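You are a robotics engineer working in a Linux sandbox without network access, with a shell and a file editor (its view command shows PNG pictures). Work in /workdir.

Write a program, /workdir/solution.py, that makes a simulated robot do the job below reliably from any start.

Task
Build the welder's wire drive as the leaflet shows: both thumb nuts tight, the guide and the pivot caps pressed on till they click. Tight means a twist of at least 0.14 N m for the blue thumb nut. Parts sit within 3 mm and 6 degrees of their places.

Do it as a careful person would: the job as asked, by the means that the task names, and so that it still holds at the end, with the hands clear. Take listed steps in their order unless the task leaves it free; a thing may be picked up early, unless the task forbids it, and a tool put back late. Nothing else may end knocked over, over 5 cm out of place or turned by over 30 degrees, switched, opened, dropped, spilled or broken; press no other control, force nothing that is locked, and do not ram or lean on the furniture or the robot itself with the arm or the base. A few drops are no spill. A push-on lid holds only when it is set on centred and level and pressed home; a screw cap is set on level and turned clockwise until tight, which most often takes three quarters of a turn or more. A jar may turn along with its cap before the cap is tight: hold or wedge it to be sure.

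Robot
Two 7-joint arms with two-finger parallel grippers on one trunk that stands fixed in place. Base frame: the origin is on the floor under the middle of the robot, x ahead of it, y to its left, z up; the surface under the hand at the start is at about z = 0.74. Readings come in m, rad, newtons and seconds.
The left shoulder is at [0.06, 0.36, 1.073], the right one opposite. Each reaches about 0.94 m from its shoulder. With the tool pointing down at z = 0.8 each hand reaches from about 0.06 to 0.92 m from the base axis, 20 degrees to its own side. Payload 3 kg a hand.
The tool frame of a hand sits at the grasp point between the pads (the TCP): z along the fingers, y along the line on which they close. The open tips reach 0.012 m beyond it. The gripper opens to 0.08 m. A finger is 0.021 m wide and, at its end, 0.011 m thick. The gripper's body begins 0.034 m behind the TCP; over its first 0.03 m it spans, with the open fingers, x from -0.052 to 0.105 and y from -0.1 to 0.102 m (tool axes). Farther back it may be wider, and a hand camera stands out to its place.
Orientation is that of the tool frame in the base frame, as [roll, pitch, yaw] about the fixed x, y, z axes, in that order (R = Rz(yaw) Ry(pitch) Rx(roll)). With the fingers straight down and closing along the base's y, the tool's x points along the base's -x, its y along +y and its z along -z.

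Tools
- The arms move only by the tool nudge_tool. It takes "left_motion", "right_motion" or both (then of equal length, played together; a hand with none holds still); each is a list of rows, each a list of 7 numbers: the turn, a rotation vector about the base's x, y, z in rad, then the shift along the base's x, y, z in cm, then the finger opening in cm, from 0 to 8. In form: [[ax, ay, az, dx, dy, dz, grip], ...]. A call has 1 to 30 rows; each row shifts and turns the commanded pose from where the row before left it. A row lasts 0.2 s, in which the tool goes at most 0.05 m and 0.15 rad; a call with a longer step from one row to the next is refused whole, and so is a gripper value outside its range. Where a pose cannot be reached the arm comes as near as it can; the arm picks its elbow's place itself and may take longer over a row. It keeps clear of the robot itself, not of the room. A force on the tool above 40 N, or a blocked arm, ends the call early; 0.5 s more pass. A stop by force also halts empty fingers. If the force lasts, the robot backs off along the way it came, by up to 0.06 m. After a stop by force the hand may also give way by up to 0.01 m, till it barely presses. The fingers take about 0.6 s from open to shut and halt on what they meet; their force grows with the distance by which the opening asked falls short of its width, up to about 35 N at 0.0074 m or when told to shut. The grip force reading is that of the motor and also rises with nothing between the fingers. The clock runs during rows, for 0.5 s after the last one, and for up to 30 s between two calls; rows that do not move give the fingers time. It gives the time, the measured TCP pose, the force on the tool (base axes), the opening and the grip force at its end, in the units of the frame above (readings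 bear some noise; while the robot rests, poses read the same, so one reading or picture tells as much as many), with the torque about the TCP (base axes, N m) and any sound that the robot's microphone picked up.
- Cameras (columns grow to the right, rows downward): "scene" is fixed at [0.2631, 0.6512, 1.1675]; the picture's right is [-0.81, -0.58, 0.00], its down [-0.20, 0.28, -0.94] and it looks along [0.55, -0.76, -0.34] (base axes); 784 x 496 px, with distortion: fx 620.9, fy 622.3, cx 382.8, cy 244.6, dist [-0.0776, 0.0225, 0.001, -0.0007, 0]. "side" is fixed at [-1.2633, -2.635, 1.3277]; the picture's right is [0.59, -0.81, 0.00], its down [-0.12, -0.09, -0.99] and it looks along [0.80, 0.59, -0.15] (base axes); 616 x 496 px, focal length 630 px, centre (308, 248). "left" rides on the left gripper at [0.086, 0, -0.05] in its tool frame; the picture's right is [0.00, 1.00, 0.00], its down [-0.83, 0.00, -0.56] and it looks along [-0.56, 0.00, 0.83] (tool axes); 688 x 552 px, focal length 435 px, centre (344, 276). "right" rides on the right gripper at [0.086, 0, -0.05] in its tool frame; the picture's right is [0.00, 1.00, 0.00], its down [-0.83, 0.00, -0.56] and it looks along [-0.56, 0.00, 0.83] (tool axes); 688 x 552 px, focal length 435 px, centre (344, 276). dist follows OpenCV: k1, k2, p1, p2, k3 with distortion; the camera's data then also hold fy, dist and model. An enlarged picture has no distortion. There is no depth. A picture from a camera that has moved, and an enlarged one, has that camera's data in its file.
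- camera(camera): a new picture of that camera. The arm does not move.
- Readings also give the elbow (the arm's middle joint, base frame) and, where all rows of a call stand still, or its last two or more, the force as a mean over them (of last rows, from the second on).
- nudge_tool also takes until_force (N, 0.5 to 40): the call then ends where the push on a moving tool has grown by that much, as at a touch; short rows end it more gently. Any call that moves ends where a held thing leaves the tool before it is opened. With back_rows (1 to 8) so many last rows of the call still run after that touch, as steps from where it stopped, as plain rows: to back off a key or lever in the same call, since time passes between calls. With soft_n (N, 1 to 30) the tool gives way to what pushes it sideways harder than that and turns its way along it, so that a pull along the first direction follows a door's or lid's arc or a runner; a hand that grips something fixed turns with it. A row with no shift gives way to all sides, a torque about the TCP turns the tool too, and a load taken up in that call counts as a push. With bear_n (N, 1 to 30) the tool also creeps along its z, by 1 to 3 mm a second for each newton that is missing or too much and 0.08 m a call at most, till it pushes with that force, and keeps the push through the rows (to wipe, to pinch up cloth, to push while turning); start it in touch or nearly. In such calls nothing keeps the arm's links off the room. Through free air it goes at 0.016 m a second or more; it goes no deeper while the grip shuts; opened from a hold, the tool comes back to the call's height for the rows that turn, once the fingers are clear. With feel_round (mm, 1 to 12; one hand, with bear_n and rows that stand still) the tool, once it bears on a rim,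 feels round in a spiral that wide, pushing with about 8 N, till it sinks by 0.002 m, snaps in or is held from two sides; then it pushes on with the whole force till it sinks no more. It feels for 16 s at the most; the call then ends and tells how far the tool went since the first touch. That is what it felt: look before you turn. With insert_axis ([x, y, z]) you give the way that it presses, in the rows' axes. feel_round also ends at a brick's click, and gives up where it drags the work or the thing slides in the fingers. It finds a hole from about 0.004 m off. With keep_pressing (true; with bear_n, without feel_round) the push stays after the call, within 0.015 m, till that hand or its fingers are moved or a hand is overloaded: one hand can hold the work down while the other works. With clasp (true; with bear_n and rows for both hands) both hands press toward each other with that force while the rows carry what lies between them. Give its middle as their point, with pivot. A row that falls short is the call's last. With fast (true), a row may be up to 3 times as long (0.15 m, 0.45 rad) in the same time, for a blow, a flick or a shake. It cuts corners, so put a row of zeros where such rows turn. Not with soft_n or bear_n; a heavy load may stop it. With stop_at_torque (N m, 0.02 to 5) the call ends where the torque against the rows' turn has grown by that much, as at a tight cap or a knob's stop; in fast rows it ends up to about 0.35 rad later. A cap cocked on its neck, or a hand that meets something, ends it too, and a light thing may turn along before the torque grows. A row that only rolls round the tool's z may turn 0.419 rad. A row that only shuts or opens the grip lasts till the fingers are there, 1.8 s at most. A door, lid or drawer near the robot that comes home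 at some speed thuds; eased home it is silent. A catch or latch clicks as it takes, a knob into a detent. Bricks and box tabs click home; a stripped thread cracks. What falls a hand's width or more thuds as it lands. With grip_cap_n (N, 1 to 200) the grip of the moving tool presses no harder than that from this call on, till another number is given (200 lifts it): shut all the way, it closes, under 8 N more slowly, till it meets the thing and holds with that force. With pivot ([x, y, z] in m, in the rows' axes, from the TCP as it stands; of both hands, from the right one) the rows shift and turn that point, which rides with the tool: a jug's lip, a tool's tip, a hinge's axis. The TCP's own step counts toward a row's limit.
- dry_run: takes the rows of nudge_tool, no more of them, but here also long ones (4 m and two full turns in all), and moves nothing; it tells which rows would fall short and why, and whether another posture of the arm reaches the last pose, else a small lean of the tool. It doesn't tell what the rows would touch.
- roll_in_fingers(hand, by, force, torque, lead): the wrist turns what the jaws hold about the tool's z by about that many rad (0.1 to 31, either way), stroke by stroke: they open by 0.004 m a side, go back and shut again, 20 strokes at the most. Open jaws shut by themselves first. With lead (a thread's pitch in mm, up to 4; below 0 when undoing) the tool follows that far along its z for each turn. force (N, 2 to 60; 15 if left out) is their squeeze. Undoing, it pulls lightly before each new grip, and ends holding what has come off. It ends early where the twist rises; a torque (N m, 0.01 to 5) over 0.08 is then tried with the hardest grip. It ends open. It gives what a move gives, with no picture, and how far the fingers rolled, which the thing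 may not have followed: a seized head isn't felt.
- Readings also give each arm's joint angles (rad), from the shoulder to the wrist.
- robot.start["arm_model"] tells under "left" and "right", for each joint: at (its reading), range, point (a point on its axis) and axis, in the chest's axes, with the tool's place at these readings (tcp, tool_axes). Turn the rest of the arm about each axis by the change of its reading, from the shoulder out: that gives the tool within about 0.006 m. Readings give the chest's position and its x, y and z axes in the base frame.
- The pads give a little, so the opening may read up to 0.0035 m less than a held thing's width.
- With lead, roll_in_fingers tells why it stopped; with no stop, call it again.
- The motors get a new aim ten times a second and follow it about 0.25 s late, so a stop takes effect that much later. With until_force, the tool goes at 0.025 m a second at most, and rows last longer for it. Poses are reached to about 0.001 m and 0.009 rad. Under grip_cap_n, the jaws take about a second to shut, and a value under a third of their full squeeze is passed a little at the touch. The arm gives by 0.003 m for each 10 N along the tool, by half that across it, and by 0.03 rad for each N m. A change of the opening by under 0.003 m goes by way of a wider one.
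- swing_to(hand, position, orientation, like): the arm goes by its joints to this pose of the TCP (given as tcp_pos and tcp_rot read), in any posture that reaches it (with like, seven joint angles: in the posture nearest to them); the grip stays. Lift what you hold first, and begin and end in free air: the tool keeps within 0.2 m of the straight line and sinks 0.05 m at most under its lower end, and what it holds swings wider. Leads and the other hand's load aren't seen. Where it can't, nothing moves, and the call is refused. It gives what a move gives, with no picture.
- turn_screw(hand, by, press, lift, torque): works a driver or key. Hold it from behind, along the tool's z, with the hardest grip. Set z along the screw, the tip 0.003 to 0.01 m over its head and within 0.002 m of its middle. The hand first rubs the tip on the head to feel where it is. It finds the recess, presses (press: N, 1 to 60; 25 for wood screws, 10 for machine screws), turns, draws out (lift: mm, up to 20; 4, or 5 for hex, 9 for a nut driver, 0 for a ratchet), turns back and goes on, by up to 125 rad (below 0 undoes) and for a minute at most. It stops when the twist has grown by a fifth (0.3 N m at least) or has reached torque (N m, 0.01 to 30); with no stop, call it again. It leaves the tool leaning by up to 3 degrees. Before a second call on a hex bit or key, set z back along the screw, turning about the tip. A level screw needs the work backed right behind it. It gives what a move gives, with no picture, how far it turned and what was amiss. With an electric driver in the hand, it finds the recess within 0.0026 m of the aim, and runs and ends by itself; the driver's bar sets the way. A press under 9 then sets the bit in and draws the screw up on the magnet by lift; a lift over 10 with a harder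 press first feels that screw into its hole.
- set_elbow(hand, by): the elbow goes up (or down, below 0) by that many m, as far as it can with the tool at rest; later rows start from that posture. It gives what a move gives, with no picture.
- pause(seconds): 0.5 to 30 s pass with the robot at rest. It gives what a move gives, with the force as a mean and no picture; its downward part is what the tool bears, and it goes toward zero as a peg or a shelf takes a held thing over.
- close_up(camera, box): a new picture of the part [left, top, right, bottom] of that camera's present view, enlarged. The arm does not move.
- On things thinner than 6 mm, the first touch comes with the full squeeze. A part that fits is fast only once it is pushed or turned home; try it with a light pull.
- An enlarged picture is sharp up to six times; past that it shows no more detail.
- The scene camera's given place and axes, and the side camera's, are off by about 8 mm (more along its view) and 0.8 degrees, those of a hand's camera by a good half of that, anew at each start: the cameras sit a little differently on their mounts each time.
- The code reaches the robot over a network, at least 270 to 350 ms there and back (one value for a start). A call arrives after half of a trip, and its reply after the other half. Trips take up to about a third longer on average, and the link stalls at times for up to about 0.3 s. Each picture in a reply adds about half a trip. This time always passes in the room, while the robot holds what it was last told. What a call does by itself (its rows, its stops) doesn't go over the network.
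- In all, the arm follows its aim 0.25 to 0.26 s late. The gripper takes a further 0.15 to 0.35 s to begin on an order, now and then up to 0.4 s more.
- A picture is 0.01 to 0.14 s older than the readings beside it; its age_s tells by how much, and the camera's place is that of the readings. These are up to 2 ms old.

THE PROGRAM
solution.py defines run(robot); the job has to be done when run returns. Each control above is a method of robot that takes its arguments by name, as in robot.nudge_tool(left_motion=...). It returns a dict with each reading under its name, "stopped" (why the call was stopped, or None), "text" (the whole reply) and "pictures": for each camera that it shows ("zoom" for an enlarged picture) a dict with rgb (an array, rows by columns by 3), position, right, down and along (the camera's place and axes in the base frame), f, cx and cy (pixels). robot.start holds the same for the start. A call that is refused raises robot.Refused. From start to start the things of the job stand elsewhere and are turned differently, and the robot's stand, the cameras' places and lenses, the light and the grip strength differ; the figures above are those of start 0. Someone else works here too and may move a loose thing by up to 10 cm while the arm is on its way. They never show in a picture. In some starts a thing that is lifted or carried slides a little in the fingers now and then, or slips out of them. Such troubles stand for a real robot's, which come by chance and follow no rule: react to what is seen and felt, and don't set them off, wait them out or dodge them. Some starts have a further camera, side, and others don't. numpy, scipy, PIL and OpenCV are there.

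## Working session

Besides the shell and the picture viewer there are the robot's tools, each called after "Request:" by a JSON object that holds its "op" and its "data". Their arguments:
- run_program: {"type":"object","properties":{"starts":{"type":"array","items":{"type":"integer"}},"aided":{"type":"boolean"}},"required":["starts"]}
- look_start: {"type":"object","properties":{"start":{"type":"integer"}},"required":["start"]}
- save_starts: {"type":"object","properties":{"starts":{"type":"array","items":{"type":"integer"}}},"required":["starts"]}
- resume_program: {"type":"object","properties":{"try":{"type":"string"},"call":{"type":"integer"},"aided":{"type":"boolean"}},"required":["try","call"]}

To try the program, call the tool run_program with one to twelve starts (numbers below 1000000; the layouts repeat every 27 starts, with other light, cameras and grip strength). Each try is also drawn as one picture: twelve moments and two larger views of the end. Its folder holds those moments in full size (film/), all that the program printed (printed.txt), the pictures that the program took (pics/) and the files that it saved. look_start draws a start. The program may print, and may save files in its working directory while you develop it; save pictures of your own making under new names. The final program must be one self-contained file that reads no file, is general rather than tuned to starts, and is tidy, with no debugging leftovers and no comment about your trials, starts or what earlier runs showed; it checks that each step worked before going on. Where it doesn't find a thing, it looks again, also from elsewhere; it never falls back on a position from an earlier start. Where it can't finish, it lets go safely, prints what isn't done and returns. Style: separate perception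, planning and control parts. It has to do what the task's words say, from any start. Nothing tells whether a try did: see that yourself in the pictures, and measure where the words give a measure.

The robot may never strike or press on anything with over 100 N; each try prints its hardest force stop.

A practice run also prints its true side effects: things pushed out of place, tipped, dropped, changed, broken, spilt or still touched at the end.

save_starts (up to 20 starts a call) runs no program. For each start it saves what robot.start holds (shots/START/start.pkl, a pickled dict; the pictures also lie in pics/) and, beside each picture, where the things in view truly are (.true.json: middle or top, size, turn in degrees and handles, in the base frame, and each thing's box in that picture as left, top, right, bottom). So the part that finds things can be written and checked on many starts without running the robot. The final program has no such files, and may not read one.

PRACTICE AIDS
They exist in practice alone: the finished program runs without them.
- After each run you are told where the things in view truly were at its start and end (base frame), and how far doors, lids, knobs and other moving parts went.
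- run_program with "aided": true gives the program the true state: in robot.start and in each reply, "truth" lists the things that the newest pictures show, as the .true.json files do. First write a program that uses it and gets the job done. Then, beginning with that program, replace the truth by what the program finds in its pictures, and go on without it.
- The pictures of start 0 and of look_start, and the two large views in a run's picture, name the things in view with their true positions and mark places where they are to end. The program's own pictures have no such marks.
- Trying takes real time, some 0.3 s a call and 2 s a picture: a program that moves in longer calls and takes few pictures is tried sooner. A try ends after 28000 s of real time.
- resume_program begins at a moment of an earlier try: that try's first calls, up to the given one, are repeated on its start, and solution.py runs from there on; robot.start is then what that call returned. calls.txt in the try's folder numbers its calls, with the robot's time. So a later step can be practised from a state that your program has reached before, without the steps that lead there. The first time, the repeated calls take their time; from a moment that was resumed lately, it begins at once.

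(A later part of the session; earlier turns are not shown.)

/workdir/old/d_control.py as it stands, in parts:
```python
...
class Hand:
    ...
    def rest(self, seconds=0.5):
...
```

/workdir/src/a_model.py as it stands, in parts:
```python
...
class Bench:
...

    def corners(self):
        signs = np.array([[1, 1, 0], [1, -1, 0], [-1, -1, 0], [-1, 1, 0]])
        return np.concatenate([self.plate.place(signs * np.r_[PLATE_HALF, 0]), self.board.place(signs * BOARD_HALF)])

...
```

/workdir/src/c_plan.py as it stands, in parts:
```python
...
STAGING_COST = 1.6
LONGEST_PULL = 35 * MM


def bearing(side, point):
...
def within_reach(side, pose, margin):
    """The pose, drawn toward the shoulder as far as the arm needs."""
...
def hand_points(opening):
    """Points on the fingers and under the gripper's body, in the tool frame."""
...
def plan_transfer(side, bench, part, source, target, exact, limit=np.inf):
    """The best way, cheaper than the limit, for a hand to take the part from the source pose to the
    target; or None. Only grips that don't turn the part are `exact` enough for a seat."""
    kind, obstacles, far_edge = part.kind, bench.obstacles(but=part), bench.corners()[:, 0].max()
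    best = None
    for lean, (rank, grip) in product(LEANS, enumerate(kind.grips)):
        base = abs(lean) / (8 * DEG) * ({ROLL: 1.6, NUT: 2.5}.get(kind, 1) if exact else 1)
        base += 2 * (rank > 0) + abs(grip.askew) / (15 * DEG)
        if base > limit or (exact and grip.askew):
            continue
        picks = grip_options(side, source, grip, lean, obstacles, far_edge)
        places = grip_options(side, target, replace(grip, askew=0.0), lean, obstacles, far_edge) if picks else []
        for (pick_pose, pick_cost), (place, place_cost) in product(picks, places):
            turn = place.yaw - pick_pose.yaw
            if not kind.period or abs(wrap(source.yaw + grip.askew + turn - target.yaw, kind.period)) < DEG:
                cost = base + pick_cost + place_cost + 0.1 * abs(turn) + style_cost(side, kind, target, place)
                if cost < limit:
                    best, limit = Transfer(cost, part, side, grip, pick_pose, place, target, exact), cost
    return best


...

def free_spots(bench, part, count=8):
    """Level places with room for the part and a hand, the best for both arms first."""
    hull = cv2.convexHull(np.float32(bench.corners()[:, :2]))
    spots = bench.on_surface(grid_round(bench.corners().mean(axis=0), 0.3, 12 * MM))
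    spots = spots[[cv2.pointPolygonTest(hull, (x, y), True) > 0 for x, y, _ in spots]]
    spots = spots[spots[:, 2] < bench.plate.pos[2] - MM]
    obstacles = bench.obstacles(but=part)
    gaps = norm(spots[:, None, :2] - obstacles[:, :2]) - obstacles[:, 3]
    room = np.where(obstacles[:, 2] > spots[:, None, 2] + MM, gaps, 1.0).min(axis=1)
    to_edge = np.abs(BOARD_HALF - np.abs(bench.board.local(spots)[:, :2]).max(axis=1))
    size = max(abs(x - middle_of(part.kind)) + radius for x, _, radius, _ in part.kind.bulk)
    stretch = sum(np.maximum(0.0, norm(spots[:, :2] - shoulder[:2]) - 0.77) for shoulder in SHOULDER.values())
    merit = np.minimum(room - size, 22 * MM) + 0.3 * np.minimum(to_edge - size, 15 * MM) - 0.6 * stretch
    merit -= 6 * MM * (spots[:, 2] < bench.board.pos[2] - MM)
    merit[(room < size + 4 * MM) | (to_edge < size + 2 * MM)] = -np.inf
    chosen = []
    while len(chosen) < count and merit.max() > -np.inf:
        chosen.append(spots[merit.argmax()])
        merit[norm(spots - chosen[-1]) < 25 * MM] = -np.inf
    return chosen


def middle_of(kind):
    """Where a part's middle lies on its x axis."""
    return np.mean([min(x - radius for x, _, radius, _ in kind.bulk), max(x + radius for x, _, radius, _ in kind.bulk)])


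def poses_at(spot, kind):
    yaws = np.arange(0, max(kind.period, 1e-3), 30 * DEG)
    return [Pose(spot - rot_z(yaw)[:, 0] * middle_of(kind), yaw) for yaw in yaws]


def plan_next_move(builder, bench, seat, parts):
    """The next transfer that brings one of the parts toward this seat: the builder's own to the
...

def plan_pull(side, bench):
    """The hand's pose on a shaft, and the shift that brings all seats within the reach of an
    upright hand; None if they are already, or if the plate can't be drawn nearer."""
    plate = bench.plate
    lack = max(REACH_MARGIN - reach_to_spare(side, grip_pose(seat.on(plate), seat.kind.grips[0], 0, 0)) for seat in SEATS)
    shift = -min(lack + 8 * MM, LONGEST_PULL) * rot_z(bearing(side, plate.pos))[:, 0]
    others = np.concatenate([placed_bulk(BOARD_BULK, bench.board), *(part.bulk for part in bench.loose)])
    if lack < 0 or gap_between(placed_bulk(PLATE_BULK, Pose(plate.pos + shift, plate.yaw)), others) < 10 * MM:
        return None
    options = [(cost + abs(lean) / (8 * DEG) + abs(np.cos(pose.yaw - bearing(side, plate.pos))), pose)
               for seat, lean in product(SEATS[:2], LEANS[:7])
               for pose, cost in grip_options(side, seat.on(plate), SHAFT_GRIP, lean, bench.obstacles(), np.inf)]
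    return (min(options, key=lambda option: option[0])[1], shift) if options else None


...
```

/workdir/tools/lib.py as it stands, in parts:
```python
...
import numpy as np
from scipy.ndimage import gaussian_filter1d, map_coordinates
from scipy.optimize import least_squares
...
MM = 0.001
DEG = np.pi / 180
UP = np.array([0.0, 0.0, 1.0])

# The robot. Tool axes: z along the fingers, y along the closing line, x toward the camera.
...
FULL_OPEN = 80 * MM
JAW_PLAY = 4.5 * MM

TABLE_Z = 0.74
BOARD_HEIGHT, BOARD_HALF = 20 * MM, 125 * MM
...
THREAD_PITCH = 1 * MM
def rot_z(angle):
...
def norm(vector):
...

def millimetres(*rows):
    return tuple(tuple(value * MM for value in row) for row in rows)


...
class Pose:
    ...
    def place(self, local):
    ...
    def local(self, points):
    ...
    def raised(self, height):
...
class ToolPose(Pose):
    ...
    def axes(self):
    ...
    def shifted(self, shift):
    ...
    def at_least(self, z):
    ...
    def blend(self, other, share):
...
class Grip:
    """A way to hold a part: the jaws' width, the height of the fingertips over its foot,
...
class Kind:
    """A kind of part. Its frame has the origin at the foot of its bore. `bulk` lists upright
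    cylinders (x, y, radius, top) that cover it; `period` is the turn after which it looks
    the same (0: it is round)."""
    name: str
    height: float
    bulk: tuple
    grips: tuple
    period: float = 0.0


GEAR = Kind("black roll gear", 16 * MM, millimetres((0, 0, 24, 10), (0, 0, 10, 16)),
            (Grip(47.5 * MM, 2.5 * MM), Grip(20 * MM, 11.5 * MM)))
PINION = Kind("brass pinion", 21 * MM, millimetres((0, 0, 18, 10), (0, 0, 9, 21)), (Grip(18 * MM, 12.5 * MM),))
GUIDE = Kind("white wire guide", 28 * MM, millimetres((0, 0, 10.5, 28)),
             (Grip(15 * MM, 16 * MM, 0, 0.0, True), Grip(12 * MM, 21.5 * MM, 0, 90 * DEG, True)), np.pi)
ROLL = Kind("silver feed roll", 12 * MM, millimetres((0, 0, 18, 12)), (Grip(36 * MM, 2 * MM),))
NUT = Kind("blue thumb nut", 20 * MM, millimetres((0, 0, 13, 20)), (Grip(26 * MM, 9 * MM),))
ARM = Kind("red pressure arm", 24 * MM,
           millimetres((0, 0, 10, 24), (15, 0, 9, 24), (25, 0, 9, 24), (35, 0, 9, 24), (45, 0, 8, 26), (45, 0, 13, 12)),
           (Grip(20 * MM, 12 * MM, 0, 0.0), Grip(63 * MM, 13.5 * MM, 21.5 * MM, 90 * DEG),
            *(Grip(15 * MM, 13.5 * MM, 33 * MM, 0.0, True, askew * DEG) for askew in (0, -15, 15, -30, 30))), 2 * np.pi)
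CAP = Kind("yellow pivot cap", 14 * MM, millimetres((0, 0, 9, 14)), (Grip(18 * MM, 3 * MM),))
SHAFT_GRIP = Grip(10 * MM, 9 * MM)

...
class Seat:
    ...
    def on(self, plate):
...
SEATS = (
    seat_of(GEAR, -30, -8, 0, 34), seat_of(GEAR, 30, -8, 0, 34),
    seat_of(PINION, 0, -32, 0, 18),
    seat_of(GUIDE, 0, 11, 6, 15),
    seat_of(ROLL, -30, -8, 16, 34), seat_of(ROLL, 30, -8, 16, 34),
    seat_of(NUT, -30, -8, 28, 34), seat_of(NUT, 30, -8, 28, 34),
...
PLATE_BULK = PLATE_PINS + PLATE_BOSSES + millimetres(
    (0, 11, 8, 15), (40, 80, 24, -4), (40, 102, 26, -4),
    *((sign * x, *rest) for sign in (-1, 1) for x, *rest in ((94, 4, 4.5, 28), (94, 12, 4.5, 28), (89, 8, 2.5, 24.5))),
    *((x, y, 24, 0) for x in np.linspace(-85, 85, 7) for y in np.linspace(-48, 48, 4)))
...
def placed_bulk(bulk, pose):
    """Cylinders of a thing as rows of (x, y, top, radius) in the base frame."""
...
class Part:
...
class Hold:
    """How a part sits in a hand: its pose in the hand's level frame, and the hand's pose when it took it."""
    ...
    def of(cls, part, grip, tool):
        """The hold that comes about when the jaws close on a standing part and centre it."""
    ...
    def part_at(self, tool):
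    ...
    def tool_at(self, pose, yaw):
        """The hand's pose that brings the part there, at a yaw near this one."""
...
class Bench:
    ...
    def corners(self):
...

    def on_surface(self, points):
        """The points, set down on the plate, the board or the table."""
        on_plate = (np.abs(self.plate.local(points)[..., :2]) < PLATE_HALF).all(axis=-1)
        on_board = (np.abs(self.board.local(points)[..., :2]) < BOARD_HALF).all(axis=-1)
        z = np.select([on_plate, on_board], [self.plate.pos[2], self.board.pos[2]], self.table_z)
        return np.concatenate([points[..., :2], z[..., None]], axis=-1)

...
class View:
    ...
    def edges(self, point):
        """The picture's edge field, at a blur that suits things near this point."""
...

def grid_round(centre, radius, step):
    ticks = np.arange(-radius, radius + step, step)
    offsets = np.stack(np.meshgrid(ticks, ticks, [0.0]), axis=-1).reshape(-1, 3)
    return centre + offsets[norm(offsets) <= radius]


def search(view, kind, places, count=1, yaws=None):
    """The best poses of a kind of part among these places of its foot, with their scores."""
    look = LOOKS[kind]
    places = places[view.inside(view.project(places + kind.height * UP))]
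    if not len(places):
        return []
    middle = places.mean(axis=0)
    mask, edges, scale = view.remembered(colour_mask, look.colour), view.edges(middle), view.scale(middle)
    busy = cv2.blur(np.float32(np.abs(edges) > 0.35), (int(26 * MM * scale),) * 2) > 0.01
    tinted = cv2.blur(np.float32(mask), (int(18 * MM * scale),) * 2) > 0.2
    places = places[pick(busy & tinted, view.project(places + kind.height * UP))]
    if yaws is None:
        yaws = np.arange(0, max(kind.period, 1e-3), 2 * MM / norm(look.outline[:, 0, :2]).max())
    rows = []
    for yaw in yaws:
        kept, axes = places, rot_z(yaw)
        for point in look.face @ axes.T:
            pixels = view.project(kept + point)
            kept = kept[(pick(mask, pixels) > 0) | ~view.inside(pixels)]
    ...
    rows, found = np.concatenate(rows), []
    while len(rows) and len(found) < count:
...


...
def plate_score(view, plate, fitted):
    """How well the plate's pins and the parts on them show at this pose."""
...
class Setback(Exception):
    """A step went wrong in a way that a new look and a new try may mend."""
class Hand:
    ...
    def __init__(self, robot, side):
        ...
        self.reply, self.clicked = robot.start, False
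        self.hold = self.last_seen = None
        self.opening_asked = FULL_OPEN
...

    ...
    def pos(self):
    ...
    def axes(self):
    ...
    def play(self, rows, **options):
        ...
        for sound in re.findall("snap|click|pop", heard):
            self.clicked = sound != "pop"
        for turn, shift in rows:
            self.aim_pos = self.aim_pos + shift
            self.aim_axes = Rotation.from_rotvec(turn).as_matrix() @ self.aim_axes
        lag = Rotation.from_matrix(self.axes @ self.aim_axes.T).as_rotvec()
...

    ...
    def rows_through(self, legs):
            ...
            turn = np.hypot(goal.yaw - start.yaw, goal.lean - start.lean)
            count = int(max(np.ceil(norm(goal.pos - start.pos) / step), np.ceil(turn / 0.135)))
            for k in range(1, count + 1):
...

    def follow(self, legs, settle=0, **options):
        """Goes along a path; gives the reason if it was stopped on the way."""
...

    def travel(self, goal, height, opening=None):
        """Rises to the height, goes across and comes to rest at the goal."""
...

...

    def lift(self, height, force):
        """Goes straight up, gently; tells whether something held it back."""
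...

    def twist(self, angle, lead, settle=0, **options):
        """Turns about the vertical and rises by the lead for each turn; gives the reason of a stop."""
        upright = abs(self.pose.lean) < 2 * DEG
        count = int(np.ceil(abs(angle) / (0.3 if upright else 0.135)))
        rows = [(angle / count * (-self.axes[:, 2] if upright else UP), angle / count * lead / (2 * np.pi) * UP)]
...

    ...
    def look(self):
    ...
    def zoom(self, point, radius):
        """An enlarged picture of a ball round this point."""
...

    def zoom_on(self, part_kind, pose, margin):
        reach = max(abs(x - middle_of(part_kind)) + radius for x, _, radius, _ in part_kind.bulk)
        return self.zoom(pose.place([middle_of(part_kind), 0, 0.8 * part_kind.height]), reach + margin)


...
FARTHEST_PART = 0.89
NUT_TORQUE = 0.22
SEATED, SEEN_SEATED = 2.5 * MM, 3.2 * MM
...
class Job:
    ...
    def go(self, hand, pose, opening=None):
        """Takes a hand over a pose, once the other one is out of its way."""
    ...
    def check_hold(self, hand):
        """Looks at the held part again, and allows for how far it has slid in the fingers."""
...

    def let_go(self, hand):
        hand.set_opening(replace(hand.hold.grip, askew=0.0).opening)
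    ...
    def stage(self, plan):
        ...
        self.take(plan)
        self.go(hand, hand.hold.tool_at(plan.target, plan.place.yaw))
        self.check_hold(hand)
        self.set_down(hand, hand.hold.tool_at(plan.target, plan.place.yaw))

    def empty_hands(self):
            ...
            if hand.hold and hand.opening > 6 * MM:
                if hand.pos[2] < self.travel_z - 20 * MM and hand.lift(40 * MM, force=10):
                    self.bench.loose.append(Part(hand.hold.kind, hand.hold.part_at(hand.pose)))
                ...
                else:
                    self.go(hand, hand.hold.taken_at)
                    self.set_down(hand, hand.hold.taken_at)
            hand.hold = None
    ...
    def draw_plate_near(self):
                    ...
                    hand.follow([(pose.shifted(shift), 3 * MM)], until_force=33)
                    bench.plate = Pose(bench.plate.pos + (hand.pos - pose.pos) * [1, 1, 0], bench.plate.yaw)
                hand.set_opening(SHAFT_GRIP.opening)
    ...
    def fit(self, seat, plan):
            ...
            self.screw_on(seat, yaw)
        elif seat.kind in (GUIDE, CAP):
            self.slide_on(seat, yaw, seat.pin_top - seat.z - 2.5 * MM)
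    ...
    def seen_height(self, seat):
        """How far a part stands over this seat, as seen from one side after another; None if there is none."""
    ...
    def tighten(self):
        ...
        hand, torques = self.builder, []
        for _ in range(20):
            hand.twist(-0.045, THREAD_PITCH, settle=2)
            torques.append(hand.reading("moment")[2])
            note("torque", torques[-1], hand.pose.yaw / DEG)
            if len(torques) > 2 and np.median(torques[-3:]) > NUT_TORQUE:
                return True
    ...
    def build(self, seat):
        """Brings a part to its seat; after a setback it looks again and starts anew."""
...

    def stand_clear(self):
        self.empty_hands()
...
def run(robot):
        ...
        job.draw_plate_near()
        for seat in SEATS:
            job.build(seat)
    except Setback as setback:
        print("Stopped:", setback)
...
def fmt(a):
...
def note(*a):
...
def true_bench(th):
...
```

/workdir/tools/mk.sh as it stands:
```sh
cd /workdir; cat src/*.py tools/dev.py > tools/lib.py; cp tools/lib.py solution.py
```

View /workdir/v/a.png

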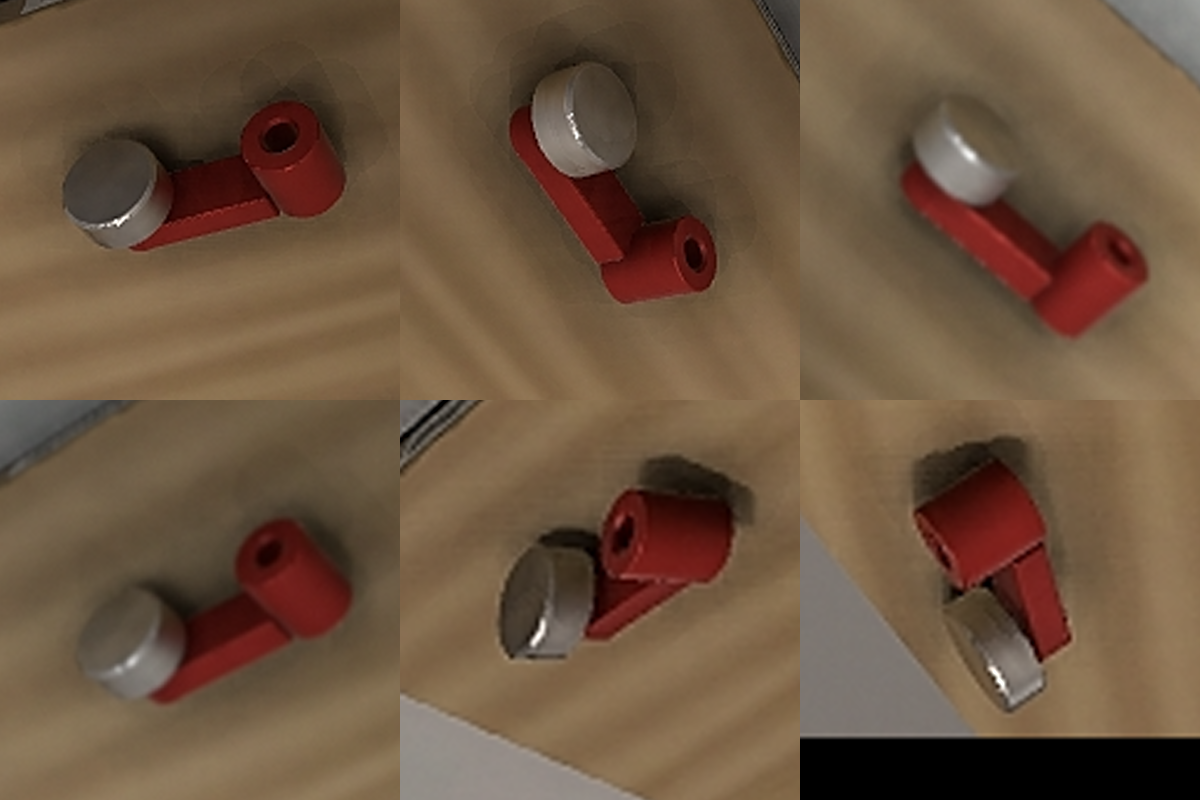

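```bash
cd /workdir && mkdir -p old/src_015 && cp src/* old/src_015/ && python3 - <<'E'
def sub(path, old, new):
    s=open(path).read()
    assert s.count(old)==1, (path, old, s.count(old))
    open(path,'w').write(s.replace(old,new))
def between(path, start, end, new):
    s=open(path).read()
    i=s.index(start); j=s.index(end,i)
    open(path,'w').write(s[:i]+new+s[j:])
A='src/a_model.py'; B='src/b_perception.py'; C='src/c_plan.py'; D='src/d_control.py'; E='src/e_job.py'
sub(A,'(Grip(26 * MM, 9 * MM),))','(Grip(26 * MM, 12 * MM),))')
sub(A,'''    period: float = 0.0

''','''    period: float = 0.0

    @property
    def middle(self):
        """Its middle, on its foot."""
        x, y, radius, _ = np.array(self.bulk).T
        return np.array([(x - radius).min() + (x + radius).max(), (y - radius).min() + (y + radius).max(), 0]) / 2

    @property
    def radius(self):
        bulk = np.array(self.bulk)
        return (norm(bulk[:, :2] - self.middle[:2]) + bulk[:, 2]).max()

''')
sub(A,'''    def on_surface(self, points):''','''    def spots(self, step, margin):
        """Places on the board, on the plate and on the table between them."""
        hull = cv2.convexHull(np.float32(self.corners()[:, :2]))
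        spots = grid_round(self.corners().mean(axis=0), 0.3, step)
        return self.on_surface(spots[[cv2.pointPolygonTest(hull, (x, y), True) > margin for x, y, _ in spots]])

    def to_board_edge(self, points):
        return np.abs(BOARD_HALF - np.abs(self.board.local(points)[..., :2]).max(axis=-1))

    def on_surface(self, points):''')
s=open(B).read(); i=s.index('def grid_round'); j=s.index('def search(')
g=s[i:j]; open(B,'w').write(s[:i]+s[j:])
sub(A,'def millimetres(', g+'def millimetres(')

between(C,'def free_spots(','    stretch = sum(','''def free_spots(bench, part, count=8):
    """Level places with room for the part and a hand, the best for both arms first."""
    spots = bench.spots(12 * MM, 0.0)
    spots = spots[spots[:, 2] < bench.plate.pos[2] - MM]
    obstacles = bench.obstacles(but=part)
    gaps = norm(spots[:, None, :2] - obstacles[:, :2]) - obstacles[:, 3]
    room = np.where(obstacles[:, 2] > spots[:, None, 2] + MM, gaps, 1.0).min(axis=1)
    to_edge, size = bench.to_board_edge(spots), part.kind.radius
''')
between(C,'def middle_of(kind):','def poses_at(','')
sub(C,'rot_z(yaw)[:, 0] * middle_of(kind)','rot_z(yaw) @ kind.middle')
sub(D,'''        reach = max(abs(x - middle_of(part_kind)) + radius for x, _, radius, _ in part_kind.bulk)
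        return self.zoom(pose.place([middle_of(part_kind), 0, 0.8 * part_kind.height]), reach + margin)''','''        return self.zoom(pose.place(kind.middle + 0.8 * kind.height * UP), kind.radius + margin)''')
sub(D,'def zoom_on(self, part_kind,','def zoom_on(self, kind,')
sub(C,'''def plan_pull(''','''def plan_route(bench, kind, start, goal):
    """Where a carried part had best turn its way, so that it passes over few things and edges."""
    things = np.concatenate([placed_bulk(PLATE_BULK, bench.plate), *(part.bulk for part in bench.loose)])

    def risk(one, other):
        points = np.linspace(one, other, 24)
        gaps = (norm(points[:, None, :2] - things[:, :2]) - things[:, 3]).min(axis=1)
        over = np.clip(1 - (np.stack([gaps, bench.to_board_edge(points)]) - kind.radius) / (15 * MM), 0, 1)
        return norm((other - one)[:2]) * (1 + [4, 2] @ over).mean()

    return min([(start + goal) / 2, *bench.spots(25 * MM, 30 * MM)], key=lambda via: risk(start, via) + risk(via, goal))


def passing_height(hold, pose, obstacles, floor):
    """The least height at which a hand and its part pass over what stands near this pose."""
    part, hand = hold.part_at(pose), pose.pos + hand_points(hold.grip.width) @ pose.axes.T
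    under = np.concatenate([placed_bulk(hold.kind.bulk, part), np.c_[hand, np.zeros(len(hand))]])
    under[:len(hold.kind.bulk), 2] = part.pos[2]
    near = norm(under[:, None, :2] - obstacles[:, :2]) - under[:, 3:] - obstacles[:, 3] < CARRY_MARGIN
    return pose.pos[2] + (np.where(near, obstacles[:, 2], floor) - under[:, 2:3]).max() + CARRY_MARGIN


def plan_carry(side, bench, hold, start, goal):
    """A hand's poses from over one pose to over another. They keep the part low, so that its fall is
    short if it slips."""
    ends = [hold.part_at(pose).place(hold.kind.middle) for pose in (start, goal)]
    via = plan_route(bench, hold.kind, *ends)
    lengths = np.cumsum([0, norm((via - ends[0])[:2]), norm((ends[1] - via)[:2])]) + [0, MM, 2 * MM]
    count = int(np.ceil(max(lengths[-1] / (20 * MM), abs(goal.yaw - start.yaw) / TURN_STEP)))
    poses = []
    for share in np.linspace(0, 1, 2 * count + 1):
        pose = start.blend(goal, share)
        middle = [np.interp(share * lengths[-1], lengths, values) for values in zip(ends[0], via, ends[1])]
        poses.append(within_reach(side, pose.shifted((middle - hold.part_at(pose).place(hold.kind.middle)) * LEVEL), 2 * MM))
    obstacles = bench.obstacles()
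    heights = maximum_filter1d([passing_height(hold, pose, obstacles, bench.table_z) for pose in poses], 5)
    return [pose.raised(height - pose.pos[2]) for pose, height in zip(poses[::2], heights[::2])]


def plan_pull(''')
sub(C,'''LONGEST_PULL = 35 * MM
''','''LONGEST_PULL = 35 * MM
CARRY_MARGIN = 10 * MM
''')
sub(A,'gaussian_filter1d, map_coordinates','gaussian_filter1d, map_coordinates, maximum_filter1d')
sub(A,'''UP = np.array([0.0, 0.0, 1.0])
''','''UP, LEVEL = np.array([0.0, 0.0, 1.0]), np.array([1.0, 1.0, 0.0])
''')
sub(A,'''JAW_PLAY = 4.5 * MM
''','''JAW_PLAY = 4.5 * MM
TURN_STEP, ROLL_STEP = 0.135, 0.3  # per row: any turn, and a turn about the fingers
''')
sub(D,'np.ceil(turn / 0.135)))','np.ceil(turn / TURN_STEP - 1e-6)))')
sub(D,'(0.3 if upright else 0.135)','(ROLL_STEP if upright else TURN_STEP)')
between(D,'    def travel(self','    def lift(self','''    def go_along(self, legs):
        """Goes through free air and comes to rest."""
        stop = self.follow(legs, settle=2)
        if stop:
            raise Setback(f"the {self.side} hand was stopped on its way: {stop}")

    def travel(self, goal, height, opening=None):
        """Rises to the height, goes across and comes down to the goal."""
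        legs = [(goal.at_least(height), 38 * MM)] + [(goal, 38 * MM)] * int(goal.pos[2] < height)
        if self.pos[2] < height - 8 * MM:
            legs.insert(0, (self.pose.at_least(height), 20 * MM))
        if opening is not None:
            self.opening_asked = opening
        self.go_along(legs)

    def lower(self, goal, force, slow):
        """Comes straight down on the goal, the last stretch slowly; tells whether it met something."""
        line = goal.at_least(self.aim_pos[2] - 2 * MM)
        return bool(self.follow([(line, 5 * MM), (goal.raised(min(slow, line.pos[2] - goal.pos[2])), 5 * MM),
                                 (goal, 1.6 * MM)], until_force=force))

''')
sub(D,'''            self.clicked = sound != "pop"
''','''            self.clicked = sound != "pop"
            if sound == "pop" and not (self.hold and self.hold.kind in SNAPPING):
                self.popped_at = self.pos
''')
sub(D,'self.hold = self.last_seen = None','self.hold = self.last_seen = self.popped_at = None')
sub(A,'''SHAFT_GRIP = ''','''SNAPPING = (GUIDE, CAP)
SHAFT_GRIP = ''')
sub(E,'seat.kind in (GUIDE, CAP)','seat.kind in SNAPPING')
sub(E,'''    def let_go(self, hand):''','''    def carry(self, hand, goal):
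        """Brings the held part over the place where the hand is to set it down."""
        path = plan_carry(hand.side, self.bench, hand.hold, hand.pose, goal)
        note("path", [int(pose.pos[2] / MM) for pose in path])
        hand.go_along([(path[0], 15 * MM)] + [(pose, 25 * MM) for pose in path[1:]])

    def let_go(self, hand):''')
sub(E,'''        self.go(hand, hand.hold.tool_at(plan.target, plan.place.yaw))
        self.check_hold(hand)
''','''        self.carry(hand, hand.hold.tool_at(plan.target, plan.place.yaw))
        self.check_hold(hand)
''')
sub(E,'''        self.go(hand, hand.hold.tool_at(plan.target, plan.place.yaw))
        view = hand.look()
''','''        self.carry(hand, hand.hold.tool_at(plan.target, plan.place.yaw))
        view = hand.look()
        note("platescore", plate_score(view, bench.plate, bench.fitted))
''')
sub(E,'''                if hand.pos[2] < self.travel_z - 20 * MM and hand.lift(40 * MM, force=10):''','''                rise = passing_height(hand.hold, hand.pose, self.bench.obstacles(), self.bench.table_z) - hand.pos[2]
                if rise > 5 * MM and hand.lift(rise, force=10):''')
sub(E,'''                    self.go(hand, hand.hold.taken_at)
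''','''                    self.carry(hand, hand.hold.taken_at)
''')
sub(E,'(hand.pos - pose.pos) * [1, 1, 0]','(hand.pos - pose.pos) * LEVEL')
sub(E,'''        for _ in range(20):
            hand.twist(-0.045, THREAD_PITCH, settle=2)
''','''        for _ in range(30):
            hand.twist(-0.03, THREAD_PITCH, settle=2)
''')
sub(E,'''            if len(torques) > 2 and np.median(torques[-3:]) > NUT_TORQUE:''','''            if sum(torques[-3:]) / 3 > NUT_TORQUE or torques[-1] > 1.35 * NUT_TORQUE:''')
sub(E,'NUT_TORQUE = 0.22','NUT_TORQUE = 0.2')
sub(E,'''    def stand_clear(self):''','''    def mind_pop(self):
        """A part that was heard to pop off has to be fitted again."""
        hand, bench = self.builder, self.bench
        snapped = [seat for seat in bench.fitted if seat.kind in SNAPPING]
        if hand.popped_at is not None and snapped:
            seat = min(snapped, key=lambda seat: norm(seat.on(bench.plate).pos - hand.popped_at))
            bench.fitted.remove(seat)
            if (height := self.seen_height(seat)) is not None:
                bench.loose.append(Part(seat.kind, seat.on(bench.plate).raised(height)))
        hand.popped_at = None

    def build_all(self):
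        for _ in range(len(SEATS) + 3):
            for seat in self.open_seats()[:1]:
                self.build(seat)
                self.mind_pop()

    def open_seats(self):
        return [seat for seat in SEATS if not self.bench or seat not in self.bench.fitted]

    def stand_clear(self):''')
sub(E,'''        for seat in SEATS:
            job.build(seat)
''','''        job.build_all()
''')
sub(E,'''    for seat in SEATS:
        if not job.bench or seat not in job.bench.fitted:
            print("Not done:", seat)''','''    for seat in job.open_seats():
        print("Not done:", seat)''')
E
sh tools/mk.sh && cat > tools/t_route.py <<'E'
import os,sys,time; os.environ['NO_NOTES']='1'; sys.path.insert(0,'tools')
from lib import *
from lay import things
tiles=[]
for s in map(int,sys.argv[1:]):
    b=true_bench(things(s)); im=np.full((500,750,3),255,np.uint8)
    px=lambda p:(int((0.42-p[1])*1000),int((0.98-p[0])*1000))
    for o in b.obstacles(): cv2.circle(im,px(o),int(o[3]*1000),(200,200,200) if o[2]<0.761 else (90,90,90),1)
    T=0
    for k,seat in enumerate(SEATS):
        for _ in range(3):
            plan=plan_next_move('left',b,seat,[p for p in b.loose if p.kind is seat.kind]); part=plan.part
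            b.loose.remove(part); hold=Hold.of(part,plan.grip,plan.pick); t=time.time()
            path=plan_carry(plan.side,b,hold,plan.pick,hold.tool_at(plan.target,plan.place.yaw)); T+=time.time()-t
            P=[hold.part_at(p) for p in path]
            if s==int(sys.argv[1]): print(fmt(seat.kind),[int(p.pos[2]*1000)-760 for p in P])
            cv2.polylines(im,[np.int32([px(p.pos) for p in P])],False,[(255,0,0),(0,160,0),(0,0,255),(200,0,200)][k%4],1)
            if plan.to_seat: break
            part.pose=plan.target; b.loose.append(part)
        b.fitted.append(seat)
    tiles.append(im); print(T)
cv2.imwrite('v/a.png',np.hstack(tiles))
E
python3 tools/t_route.py 7 12
```

```text
gear [10, 10, 10, 10, 22, 22, 22, 39, 64, 82, 85, 85, 85, 85, 70]
gear [10, 10, 10, 10, 10, 10, -10, 31, 36, 36, 36, 38, 43, 66, 70, 70, 70, 70, 70]
pinion [10, 10, 10, 10, 10, 10, 10, 10, 10, 10, -10, -10, 23, 36, 36, 36, 36, 46, 54, 54, 54]
guide [10, 10, 10, 10, 10, 10, 10, 10, 10, 10, 10, 10, -10, -6, 17, 64, 66, 85, 85, 85, 70, 70, 70]
roll [10, 10, 10, 10, 10, 28, 28, 28, 27, 16, 10, 10, 10, 10, 22, 43, 43, 43, 43, 64, 83, 83, 83, 82, 81]
roll [10, 10, 10, 10, 10, 10, 10]
roll [10, 28, 28, 28, 28, 28, 10, 10, 10, 10, 10, -10, 16, 16, 36, 36, 37, 37, 52, 64, 68, 68, 70, 70, 70]
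nut [10, 10, 10, 10, 10]
nut [10, 10, 10, 10, 10, 10, 10, 10, 10, 10, -10, -10, 6, 36, 64, 73, 73, 73, 73, 70]
nut [10, 12, 12, 12, 10, 10, 10, 10]
nut [10, 10, 10, 10, 10, 10, 10, 10, 10, 10, 10, -2, 6, 6, 27, 36, 36, 36, 36, 72, 72, 84, 84, 70, 70]
arm [10, 10, 10, 10, 10, 10, 10, 10, 10, 10, 10, 10, 10, 10, 10, 10, 10, 10, 10]
arm [10, 10, 10, 10, 10, 10, 10, 10, 10, 10, 27, 36, 64, 85, 85, 85, 85, 85]
arm [10, 10, 10, 10, 10, 10, 10, 10, 10, 10]
arm [10, 10, 10, 10, 10, 10, 10, 10, 10, 10, 18, 64, 76, 85, 85, 85, 85, 85, 85, 84, 85, 85, 85]
cap [10, 10, 10, 10, 10, 10, 10]
cap [10, 10, 10, 10, 10, 10, 10, 10, 10, 10, 15, 36, 36, 36, 51, 73, 85, 85, 85]
cap [10, 10, 10, 10, 10, 10, 10, 10, 10]
cap [10, 10, 10, 10, 10, 10, 10, 10, 10, 10, 15, 41, 41, 41, 61, 87, 90, 90, 90, 90, 87, 84, 84, 85, 85, 85]
2.899932384490967
2.126950740814209
```

View /workdir/v/a.png

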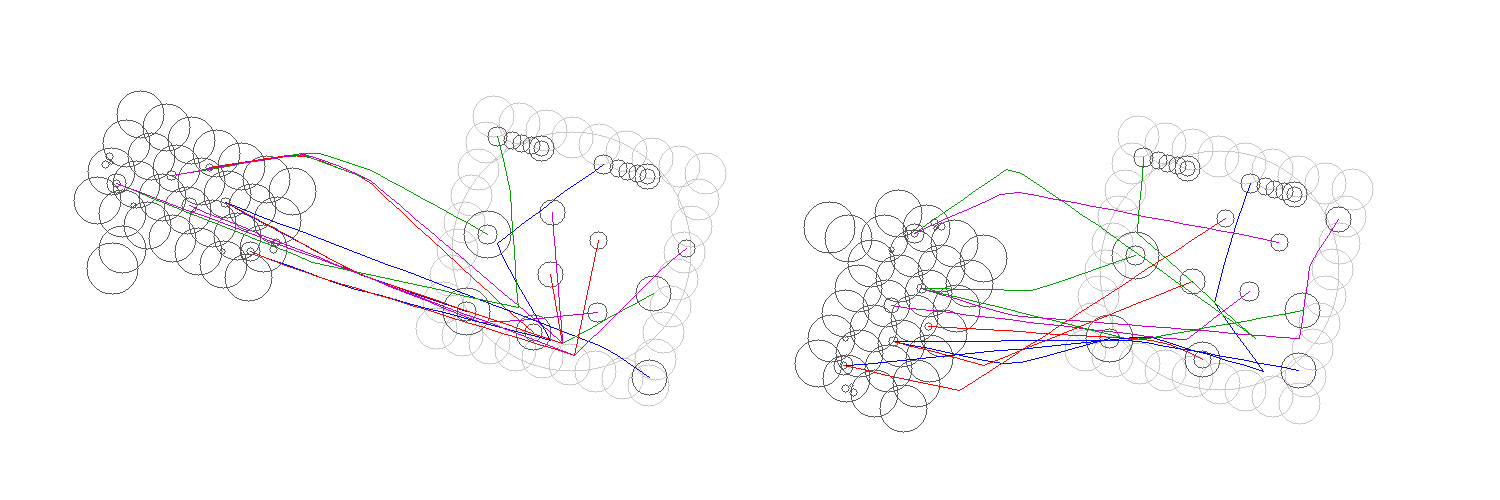

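```bash
cd /workdir && python3 - <<'E'
def sub(path, old, new):
    s=open(path).read()
    assert s.count(old)==1, (path, old, s.count(old))
    open(path,'w').write(s.replace(old,new))
A='src/a_model.py'; B='src/b_perception.py'; C='src/c_plan.py'; D='src/d_control.py'; E='src/e_job.py'
sub(C,'''def passing_height(hold, pose, obstacles, floor):
    """The least height at which a hand and its part pass over what stands near this pose."""
    part, hand = hold.part_at(pose), pose.pos + hand_points(hold.grip.width) @ pose.axes.T
''','''def passing_height(bench, hold, pose):
    """The least height at which a hand and its part pass over what stands near this pose.
    Behind the work, where the leaflet stands, they keep higher."""
    part, hand = hold.part_at(pose), pose.pos + hand_points(hold.grip.width) @ pose.axes.T
    obstacles = bench.obstacles()
''')
sub(C,'''    return pose.pos[2] + (np.where(near, obstacles[:, 2], floor) - under[:, 2:3]).max() + CARRY_MARGIN
''','''    floor = np.maximum(bench.board.pos[2], bench.table_z + 1.5 * np.minimum(under[:, :1] - bench.far_edge, 0.1))
    return pose.pos[2] + (np.maximum(near * obstacles[:, 2], floor) - under[:, 2:3]).max() + CARRY_MARGIN
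''')
sub(C,'''    obstacles = bench.obstacles()
    heights = maximum_filter1d([passing_height(hold, pose, obstacles, bench.table_z) for pose in poses], 5)''','''    heights = maximum_filter1d([passing_height(bench, hold, pose) for pose in poses], 5)''')
sub(C,'''    kind, obstacles, far_edge = part.kind, bench.obstacles(but=part), bench.corners()[:, 0].max()''','''    kind, obstacles, far_edge = part.kind, bench.obstacles(but=part), bench.far_edge''')
sub(A,'''    def corners(self):''','''    @property
    def far_edge(self):
        return self.corners()[:, 0].max()

    def corners(self):''')
sub(E,'passing_height(hand.hold, hand.pose, self.bench.obstacles(), self.bench.table_z)','passing_height(self.bench, hand.hold, hand.pose)')
E
sh tools/mk.sh && python3 tools/t_route.py 7 | tail -9
```

```text
arm [10, 10, 10, 10, 10, 10, 10, 10, 10, 10, 10, 10, 10, 10, 10, 10, 10, 10, 10]
arm [10, 10, 10, 10, 10, 10, 10, 10, 10, 10, 27, 36, 64, 85, 85, 85, 85, 85]
arm [10, 10, 10, 10, 10, 10, 10, 10, 10, 10]
arm [10, 10, 10, 10, 10, 10, 10, 10, 10, 10, 18, 64, 76, 85, 85, 85, 85, 85, 85, 84, 85, 85, 85]
cap [10, 10, 10, 10, 10, 10, 10]
cap [10, 10, 10, 10, 10, 10, 10, 10, 10, 10, 15, 36, 36, 36, 51, 73, 85, 85, 85]
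cap [10, 10, 10, 10, 10, 10, 10, 10, 10]
cap [10, 10, 10, 10, 10, 10, 10, 10, 10, 10, 15, 41, 41, 41, 61, 87, 90, 90, 90, 90, 87, 84, 84, 85, 85, 85]
3.627183675765991
```

Request:
{"op": "run_program", "data": {"starts": [142,147,151,145,9,143]}}

```text
start 142: the program ran to its end; ended at 880 s after 396 calls; force stops 0; side effects: none; picture: runs/016_start142/film.png
truly, at the start (base frame, m): drive plate middle [0.759, 0.238, 0.787], turned 63.0 degrees; brass pinion middle [0.647, -0.113, 0.77], turned 151.0 degrees; black roll gear middle [0.668, -0.047, 0.768], turned -105.0 degrees; silver feed roll middle [0.603, -0.229, 0.766], turned 5.0 degrees; red pressure arm middle [0.837, -0.101, 0.773], turned -105.0 degrees; black roll gear middle [0.746, -0.067, 0.768], turned -105.0 degrees; silver feed roll middle [0.686, -0.233, 0.766], turned -105.0 degrees; red pressure arm middle [0.809, -0.207, 0.773], turned -105.0 degrees; blue thumb nut middle [0.706, -0.13, 0.77], turned 40.0 degrees; yellow pivot cap middle [0.74, -0.178, 0.767], turned 28.0 degrees; blue thumb nut middle [0.767, -0.132, 0.77], turned 126.0 degrees; yellow pivot cap middle [0.732, -0.266, 0.767], turned 123.0 degrees; white wire guide middle [0.667, -0.177, 0.774], turned -29.0 degrees; drive parts board middle [0.729, -0.151, 0.75], turned -105.0 degrees
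truly, at the end (base frame, m): drive plate middle [0.759, 0.238, 0.787], turned 63.0 degrees; brass pinion middle [0.813, 0.21, 0.796], turned 149.0 degrees; black roll gear middle [0.778, 0.194, 0.794], turned -105.0 degrees; silver feed roll middle [0.778, 0.194, 0.808], turned -5.0 degrees; red pressure arm middle [0.785, 0.281, 0.815], turned -119.0 degrees; black roll gear middle [0.805, 0.248, 0.794], turned -42.0 degrees; silver feed roll middle [0.805, 0.248, 0.808], turned -105.0 degrees; red pressure arm middle [0.739, 0.19, 0.815], turned 65.0 degrees; blue thumb nut middle [0.805, 0.248, 0.824], turned -60.0 degrees; yellow pivot cap middle [0.797, 0.302, 0.833], turned 29.0 degrees; blue thumb nut middle [0.778, 0.194, 0.824], turned 52.0 degrees; yellow pivot cap middle [0.729, 0.169, 0.833], turned 123.0 degrees; white wire guide middle [0.775, 0.229, 0.806], turned 63.0 degrees; drive parts board middle [0.729, -0.151, 0.75], turned -105.0 degrees

start 147: the program ran to its end; ended at 753 s after 343 calls; force stops 0; side effects: none; picture: runs/016_start147/film.png
truly, at the start (base frame, m): drive plate middle [0.682, 0.294, 0.787], turned -28.0 degrees; brass pinion middle [0.621, -0.033, 0.77], turned -104.0 degrees; black roll gear middle [0.641, 0.061, 0.768], turned 32.0 degrees; silver feed roll middle [0.61, -0.129, 0.766], turned -47.0 degrees; red pressure arm middle [0.817, 0.004, 0.773], turned -104.0 degrees; black roll gear middle [0.725, 0.035, 0.768], turned -104.0 degrees; silver feed roll middle [0.669, -0.132, 0.766], turned -104.0 degrees; red pressure arm middle [0.791, -0.103, 0.773], turned -104.0 degrees; blue thumb nut middle [0.699, -0.021, 0.77], turned 108.0 degrees; yellow pivot cap middle [0.738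, -0.109, 0.767], turned -104.0 degrees; blue thumb nut middle [0.76, -0.168, 0.77], turned 78.0 degrees; yellow pivot cap middle [0.761, -0.055, 0.767], turned -136.0 degrees; white wire guide middle [0.689, -0.079, 0.774], turned -143.0 degrees; drive parts board middle [0.71, -0.049, 0.75], turned -104.0 degrees
truly, at the end (base frame, m): drive plate middle [0.681, 0.294, 0.787], turned -29.0 degrees; brass pinion middle [0.652, 0.241, 0.796], turned -57.0 degrees; black roll gear middle [0.637, 0.276, 0.794], turned 30.0 degrees; silver feed roll middle [0.637, 0.276, 0.808], turned -46.0 degrees; red pressure arm middle [0.723, 0.266, 0.815], turned 151.0 degrees; black roll gear middle [0.689, 0.247, 0.794], turned -114.0 degrees; silver feed roll middle [0.689, 0.247, 0.808], turned -104.0 degrees; red pressure arm middle [0.634, 0.314, 0.815], turned -28.0 degrees; blue thumb nut middle [0.637, 0.276, 0.824], turned 23.0 degrees; yellow pivot cap middle [0.744, 0.254, 0.833], turned -104.0 degrees; blue thumb nut middle [0.689, 0.247, 0.824], turned 70.0 degrees; yellow pivot cap middle [0.613, 0.326, 0.833], turned -135.0 degrees; white wire guide middle [0.672, 0.278, 0.806], turned 152.0 degrees

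start 151: the program ran to its end; ended at 964 s after 410 calls; force stops 0; side effects: none; picture: runs/016_start151/film.png
truly, at the start (base frame, m): drive plate middle [0.812, 0.288, 0.787], turned 82.0 degrees; brass pinion middle [0.664, -0.085, 0.77], turned -84.0 degrees; black roll gear middle [0.639, 0.007, 0.768], turned -3.0 degrees; silver feed roll middle [0.662, -0.142, 0.766], turned -11.0 degrees; red pressure arm middle [0.837, 0.015, 0.773], turned -84.0 degrees; black roll gear middle [0.739, 0.014, 0.768], turned -84.0 degrees; silver feed roll middle [0.752, -0.156, 0.766], turned -122.0 degrees; red pressure arm middle [0.849, -0.094, 0.773], turned -84.0 degrees; blue thumb nut middle [0.724, -0.078, 0.77], turned -84.0 degrees; yellow pivot cap middle [0.813, -0.132, 0.767], turned -171.0 degrees; blue thumb nut middle [0.782, -0.072, 0.77], turned -84.0 degrees; yellow pivot cap middle [0.807, -0.182, 0.767], turned 5.0 degrees; white wire guide middle [0.724, -0.039, 0.774], turned -66.0 degrees; drive parts board middle [0.753, -0.07, 0.75], turned -84.0 degrees
truly, at the end (base frame, m): drive plate middle [0.792, 0.292, 0.787], turned 72.0 degrees; brass pinion middle [0.85, 0.273, 0.796], turned -85.0 degrees; black roll gear middle [0.818, 0.252, 0.794], turned -3.0 degrees; silver feed roll middle [0.818, 0.252, 0.808], turned -12.0 degrees; red pressure arm middle [0.812, 0.339, 0.815], turned -110.0 degrees; black roll gear middle [0.837, 0.309, 0.794], turned -83.0 degrees; silver feed roll middle [0.836, 0.309, 0.808], turned -122.0 degrees; red pressure arm middle [0.78, 0.242, 0.815], turned 74.0 degrees; blue thumb nut middle [0.818, 0.252, 0.824], turned -166.0 degrees; yellow pivot cap middle [0.82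, 0.362, 0.833], turned -171.0 degrees; blue thumb nut middle [0.837, 0.309, 0.824], turned 170.0 degrees; white wire guide middle [0.809, 0.286, 0.806], turned -109.0 degrees

start 145: the program ran to its end; ended at 988 s after 432 calls; force stops 0; side effects: none; picture: runs/016_start145/film.png
truly, at the start (base frame, m): drive plate middle [0.772, 0.313, 0.787], turned -151.0 degrees; brass pinion middle [0.667, -0.096, 0.77], turned 153.0 degrees; black roll gear middle [0.653, 0.01, 0.768], turned -77.0 degrees; silver feed roll middle [0.688, -0.161, 0.766], turned -77.0 degrees; red pressure arm middle [0.828, 0.042, 0.773], turned -77.0 degrees; black roll gear middle [0.731, 0.028, 0.768], turned -77.0 degrees; silver feed roll middle [0.805, -0.149, 0.766], turned 129.0 degrees; red pressure arm middle [0.853, -0.065, 0.773], turned -77.0 degrees; blue thumb nut middle [0.789, -0.081, 0.77], turned -168.0 degrees; yellow pivot cap middle [0.781, 0.058, 0.767], turned -43.0 degrees; blue thumb nut middle [0.783, -0.025, 0.77], turned -69.0 degrees; yellow pivot cap middle [0.876, -0.129, 0.767], turned 34.0 degrees; white wire guide middle [0.735, -0.101, 0.774], turned -5.0 degrees; drive parts board middle [0.755, -0.053, 0.75], turned -77.0 degrees
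truly, at the end (base frame, m): drive plate middle [0.772, 0.313, 0.787], turned -151.0 degrees; brass pinion middle [0.742, 0.367, 0.796], turned -159.0 degrees; black roll gear middle [0.728, 0.331, 0.794], turned -87.0 degrees; silver feed roll middle [0.78, 0.36, 0.808], turned -82.0 degrees; red pressure arm middle [0.814, 0.342, 0.815], turned -152.0 degrees; black roll gear middle [0.78, 0.36, 0.794], turned -90.0 degrees; silver feed roll middle [0.727, 0.331, 0.808], turned 129.0 degrees; red pressure arm middle [0.724, 0.293, 0.815], turned 31.0 degrees; blue thumb nut middle [0.727, 0.331, 0.824], turned 136.0 degrees; yellow pivot cap middle [0.835, 0.353, 0.833], turned -42.0 degrees; blue thumb nut middle [0.78, 0.36, 0.824], turned -131.0 degrees; yellow pivot cap middle [0.704, 0.281, 0.833], turned -112.0 degrees; white wire guide middle [0.763, 0.329, 0.806], turned 29.0 degrees

start 9: the program ran to its end; ended at 779 s after 345 calls; force stops 0; side effects: none; picture: runs/016_start9/film.png
truly, at the start (base frame, m): drive plate middle [0.654, 0.286, 0.787], turned -78.0 degrees; brass pinion middle [0.608, 0.005, 0.77], turned -53.0 degrees; black roll gear middle [0.6, 0.092, 0.768], turned -102.0 degrees; silver feed roll middle [0.624, -0.095, 0.766], turned -87.0 degrees; red pressure arm middle [0.797, 0.081, 0.773], turned -87.0 degrees; black roll gear middle [0.699, 0.084, 0.768], turned -87.0 degrees; silver feed roll middle [0.684, -0.101, 0.766], turned 10.0 degrees; red pressure arm middle [0.799, -0.067, 0.773], turned 96.0 degrees; blue thumb nut middle [0.694, 0.024, 0.77], turned 10.0 degrees; yellow pivot cap middle [0.724, -0.036, 0.767], turned -170.0 degrees; blue thumb nut middle [0.782, 0.005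, 0.77], turned -38.0 degrees; yellow pivot cap middle [0.757, -0.098, 0.767], turned -87.0 degrees; white wire guide middle [0.735, 0.035, 0.774], turned -63.0 degrees; drive parts board middle [0.709, -0.001, 0.75], turned -87.0 degrees
truly, at the end (base frame, m): drive plate middle [0.654, 0.286, 0.787], turned -78.0 degrees; brass pinion middle [0.594, 0.274, 0.796], turned -33.0 degrees; black roll gear middle [0.624, 0.249, 0.794], turned -102.0 degrees; silver feed roll middle [0.611, 0.308, 0.808], turned -86.0 degrees; red pressure arm middle [0.659, 0.236, 0.815], turned 101.0 degrees; black roll gear middle [0.612, 0.308, 0.794], turned -74.0 degrees; silver feed roll middle [0.624, 0.249, 0.808], turned 10.0 degrees; red pressure arm middle [0.639, 0.335, 0.815], turned -76.0 degrees; blue thumb nut middle [0.611, 0.308, 0.824], turned -75.0 degrees; yellow pivot cap middle [0.634, 0.359, 0.833], turned -168.0 degrees; blue thumb nut middle [0.624, 0.249, 0.824], turned -62.0 degrees; yellow pivot cap middle [0.664, 0.212, 0.833], turned -87.0 degrees; white wire guide middle [0.636, 0.283, 0.806], turned -79.0 degrees

start 143: the program ran to its end; ended at 897 s after 397 calls; force stops 0; side effects: none; picture: runs/016_start143/film.png
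truly, at the start (base frame, m): drive plate middle [0.771, 0.165, 0.787], turned -139.0 degrees; brass pinion middle [0.632, -0.127, 0.77], turned -102.0 degrees; black roll gear middle [0.656, -0.04, 0.768], turned -102.0 degrees; silver feed roll middle [0.614, -0.21, 0.766], turned -102.0 degrees; red pressure arm middle [0.739, -0.03, 0.773], turned 167.0 degrees; black roll gear middle [0.717, -0.087, 0.768], turned 105.0 degrees; silver feed roll middle [0.682, -0.225, 0.766], turned -102.0 degrees; red pressure arm middle [0.828, -0.153, 0.773], turned -90.0 degrees; blue thumb nut middle [0.69, -0.14, 0.77], turned -102.0 degrees; yellow pivot cap middle [0.751, -0.201, 0.767], turned -102.0 degrees; blue thumb nut middle [0.796, -0.237, 0.77], turned -89.0 degrees; yellow pivot cap middle [0.74, -0.248, 0.767], turned -102.0 degrees; white wire guide middle [0.841, -0.078, 0.774], turned -132.0 degrees; drive parts board middle [0.721, -0.141, 0.75], turned -102.0 degrees; drive leaflet middle [1.039, 0.05, 0.873], turned -87.0 degrees
truly, at the end (base frame, m): drive plate middle [0.77, 0.165, 0.787], turned -140.0 degrees; brass pinion middle [0.731, 0.212, 0.796], turned -95.0 degrees; black roll gear middle [0.724, 0.174, 0.794], turned -111.0 degrees; silver feed roll middle [0.769, 0.213, 0.808], turned -93.0 degrees; red pressure arm middle [0.806, 0.203, 0.815], turned -142.0 degrees; black roll gear middle [0.769, 0.213, 0.794], turned 98.0 degrees; silver feed roll middle [0.723, 0.174, 0.808], turned -104.0 degrees; red pressure arm middle [0.728, 0.136, 0.815], turned 40.0 degrees; blue thumb nut middle [0.769, 0.213, 0.824], turned -115.0 degrees; yellow pivot cap middle [0.71, 0.121, 0.833], turned -101.0 degrees; blue thumb nut middle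 [0.723, 0.174, 0.824], turned 27.0 degrees; yellow pivot cap middle [0.824, 0.217, 0.833], turned -102.0 degrees; white wire guide middle [0.758, 0.179, 0.806], turned -140.0 degrees; drive parts board middle [0.721, -0.141, 0.75], turned -102.0 degrees
```

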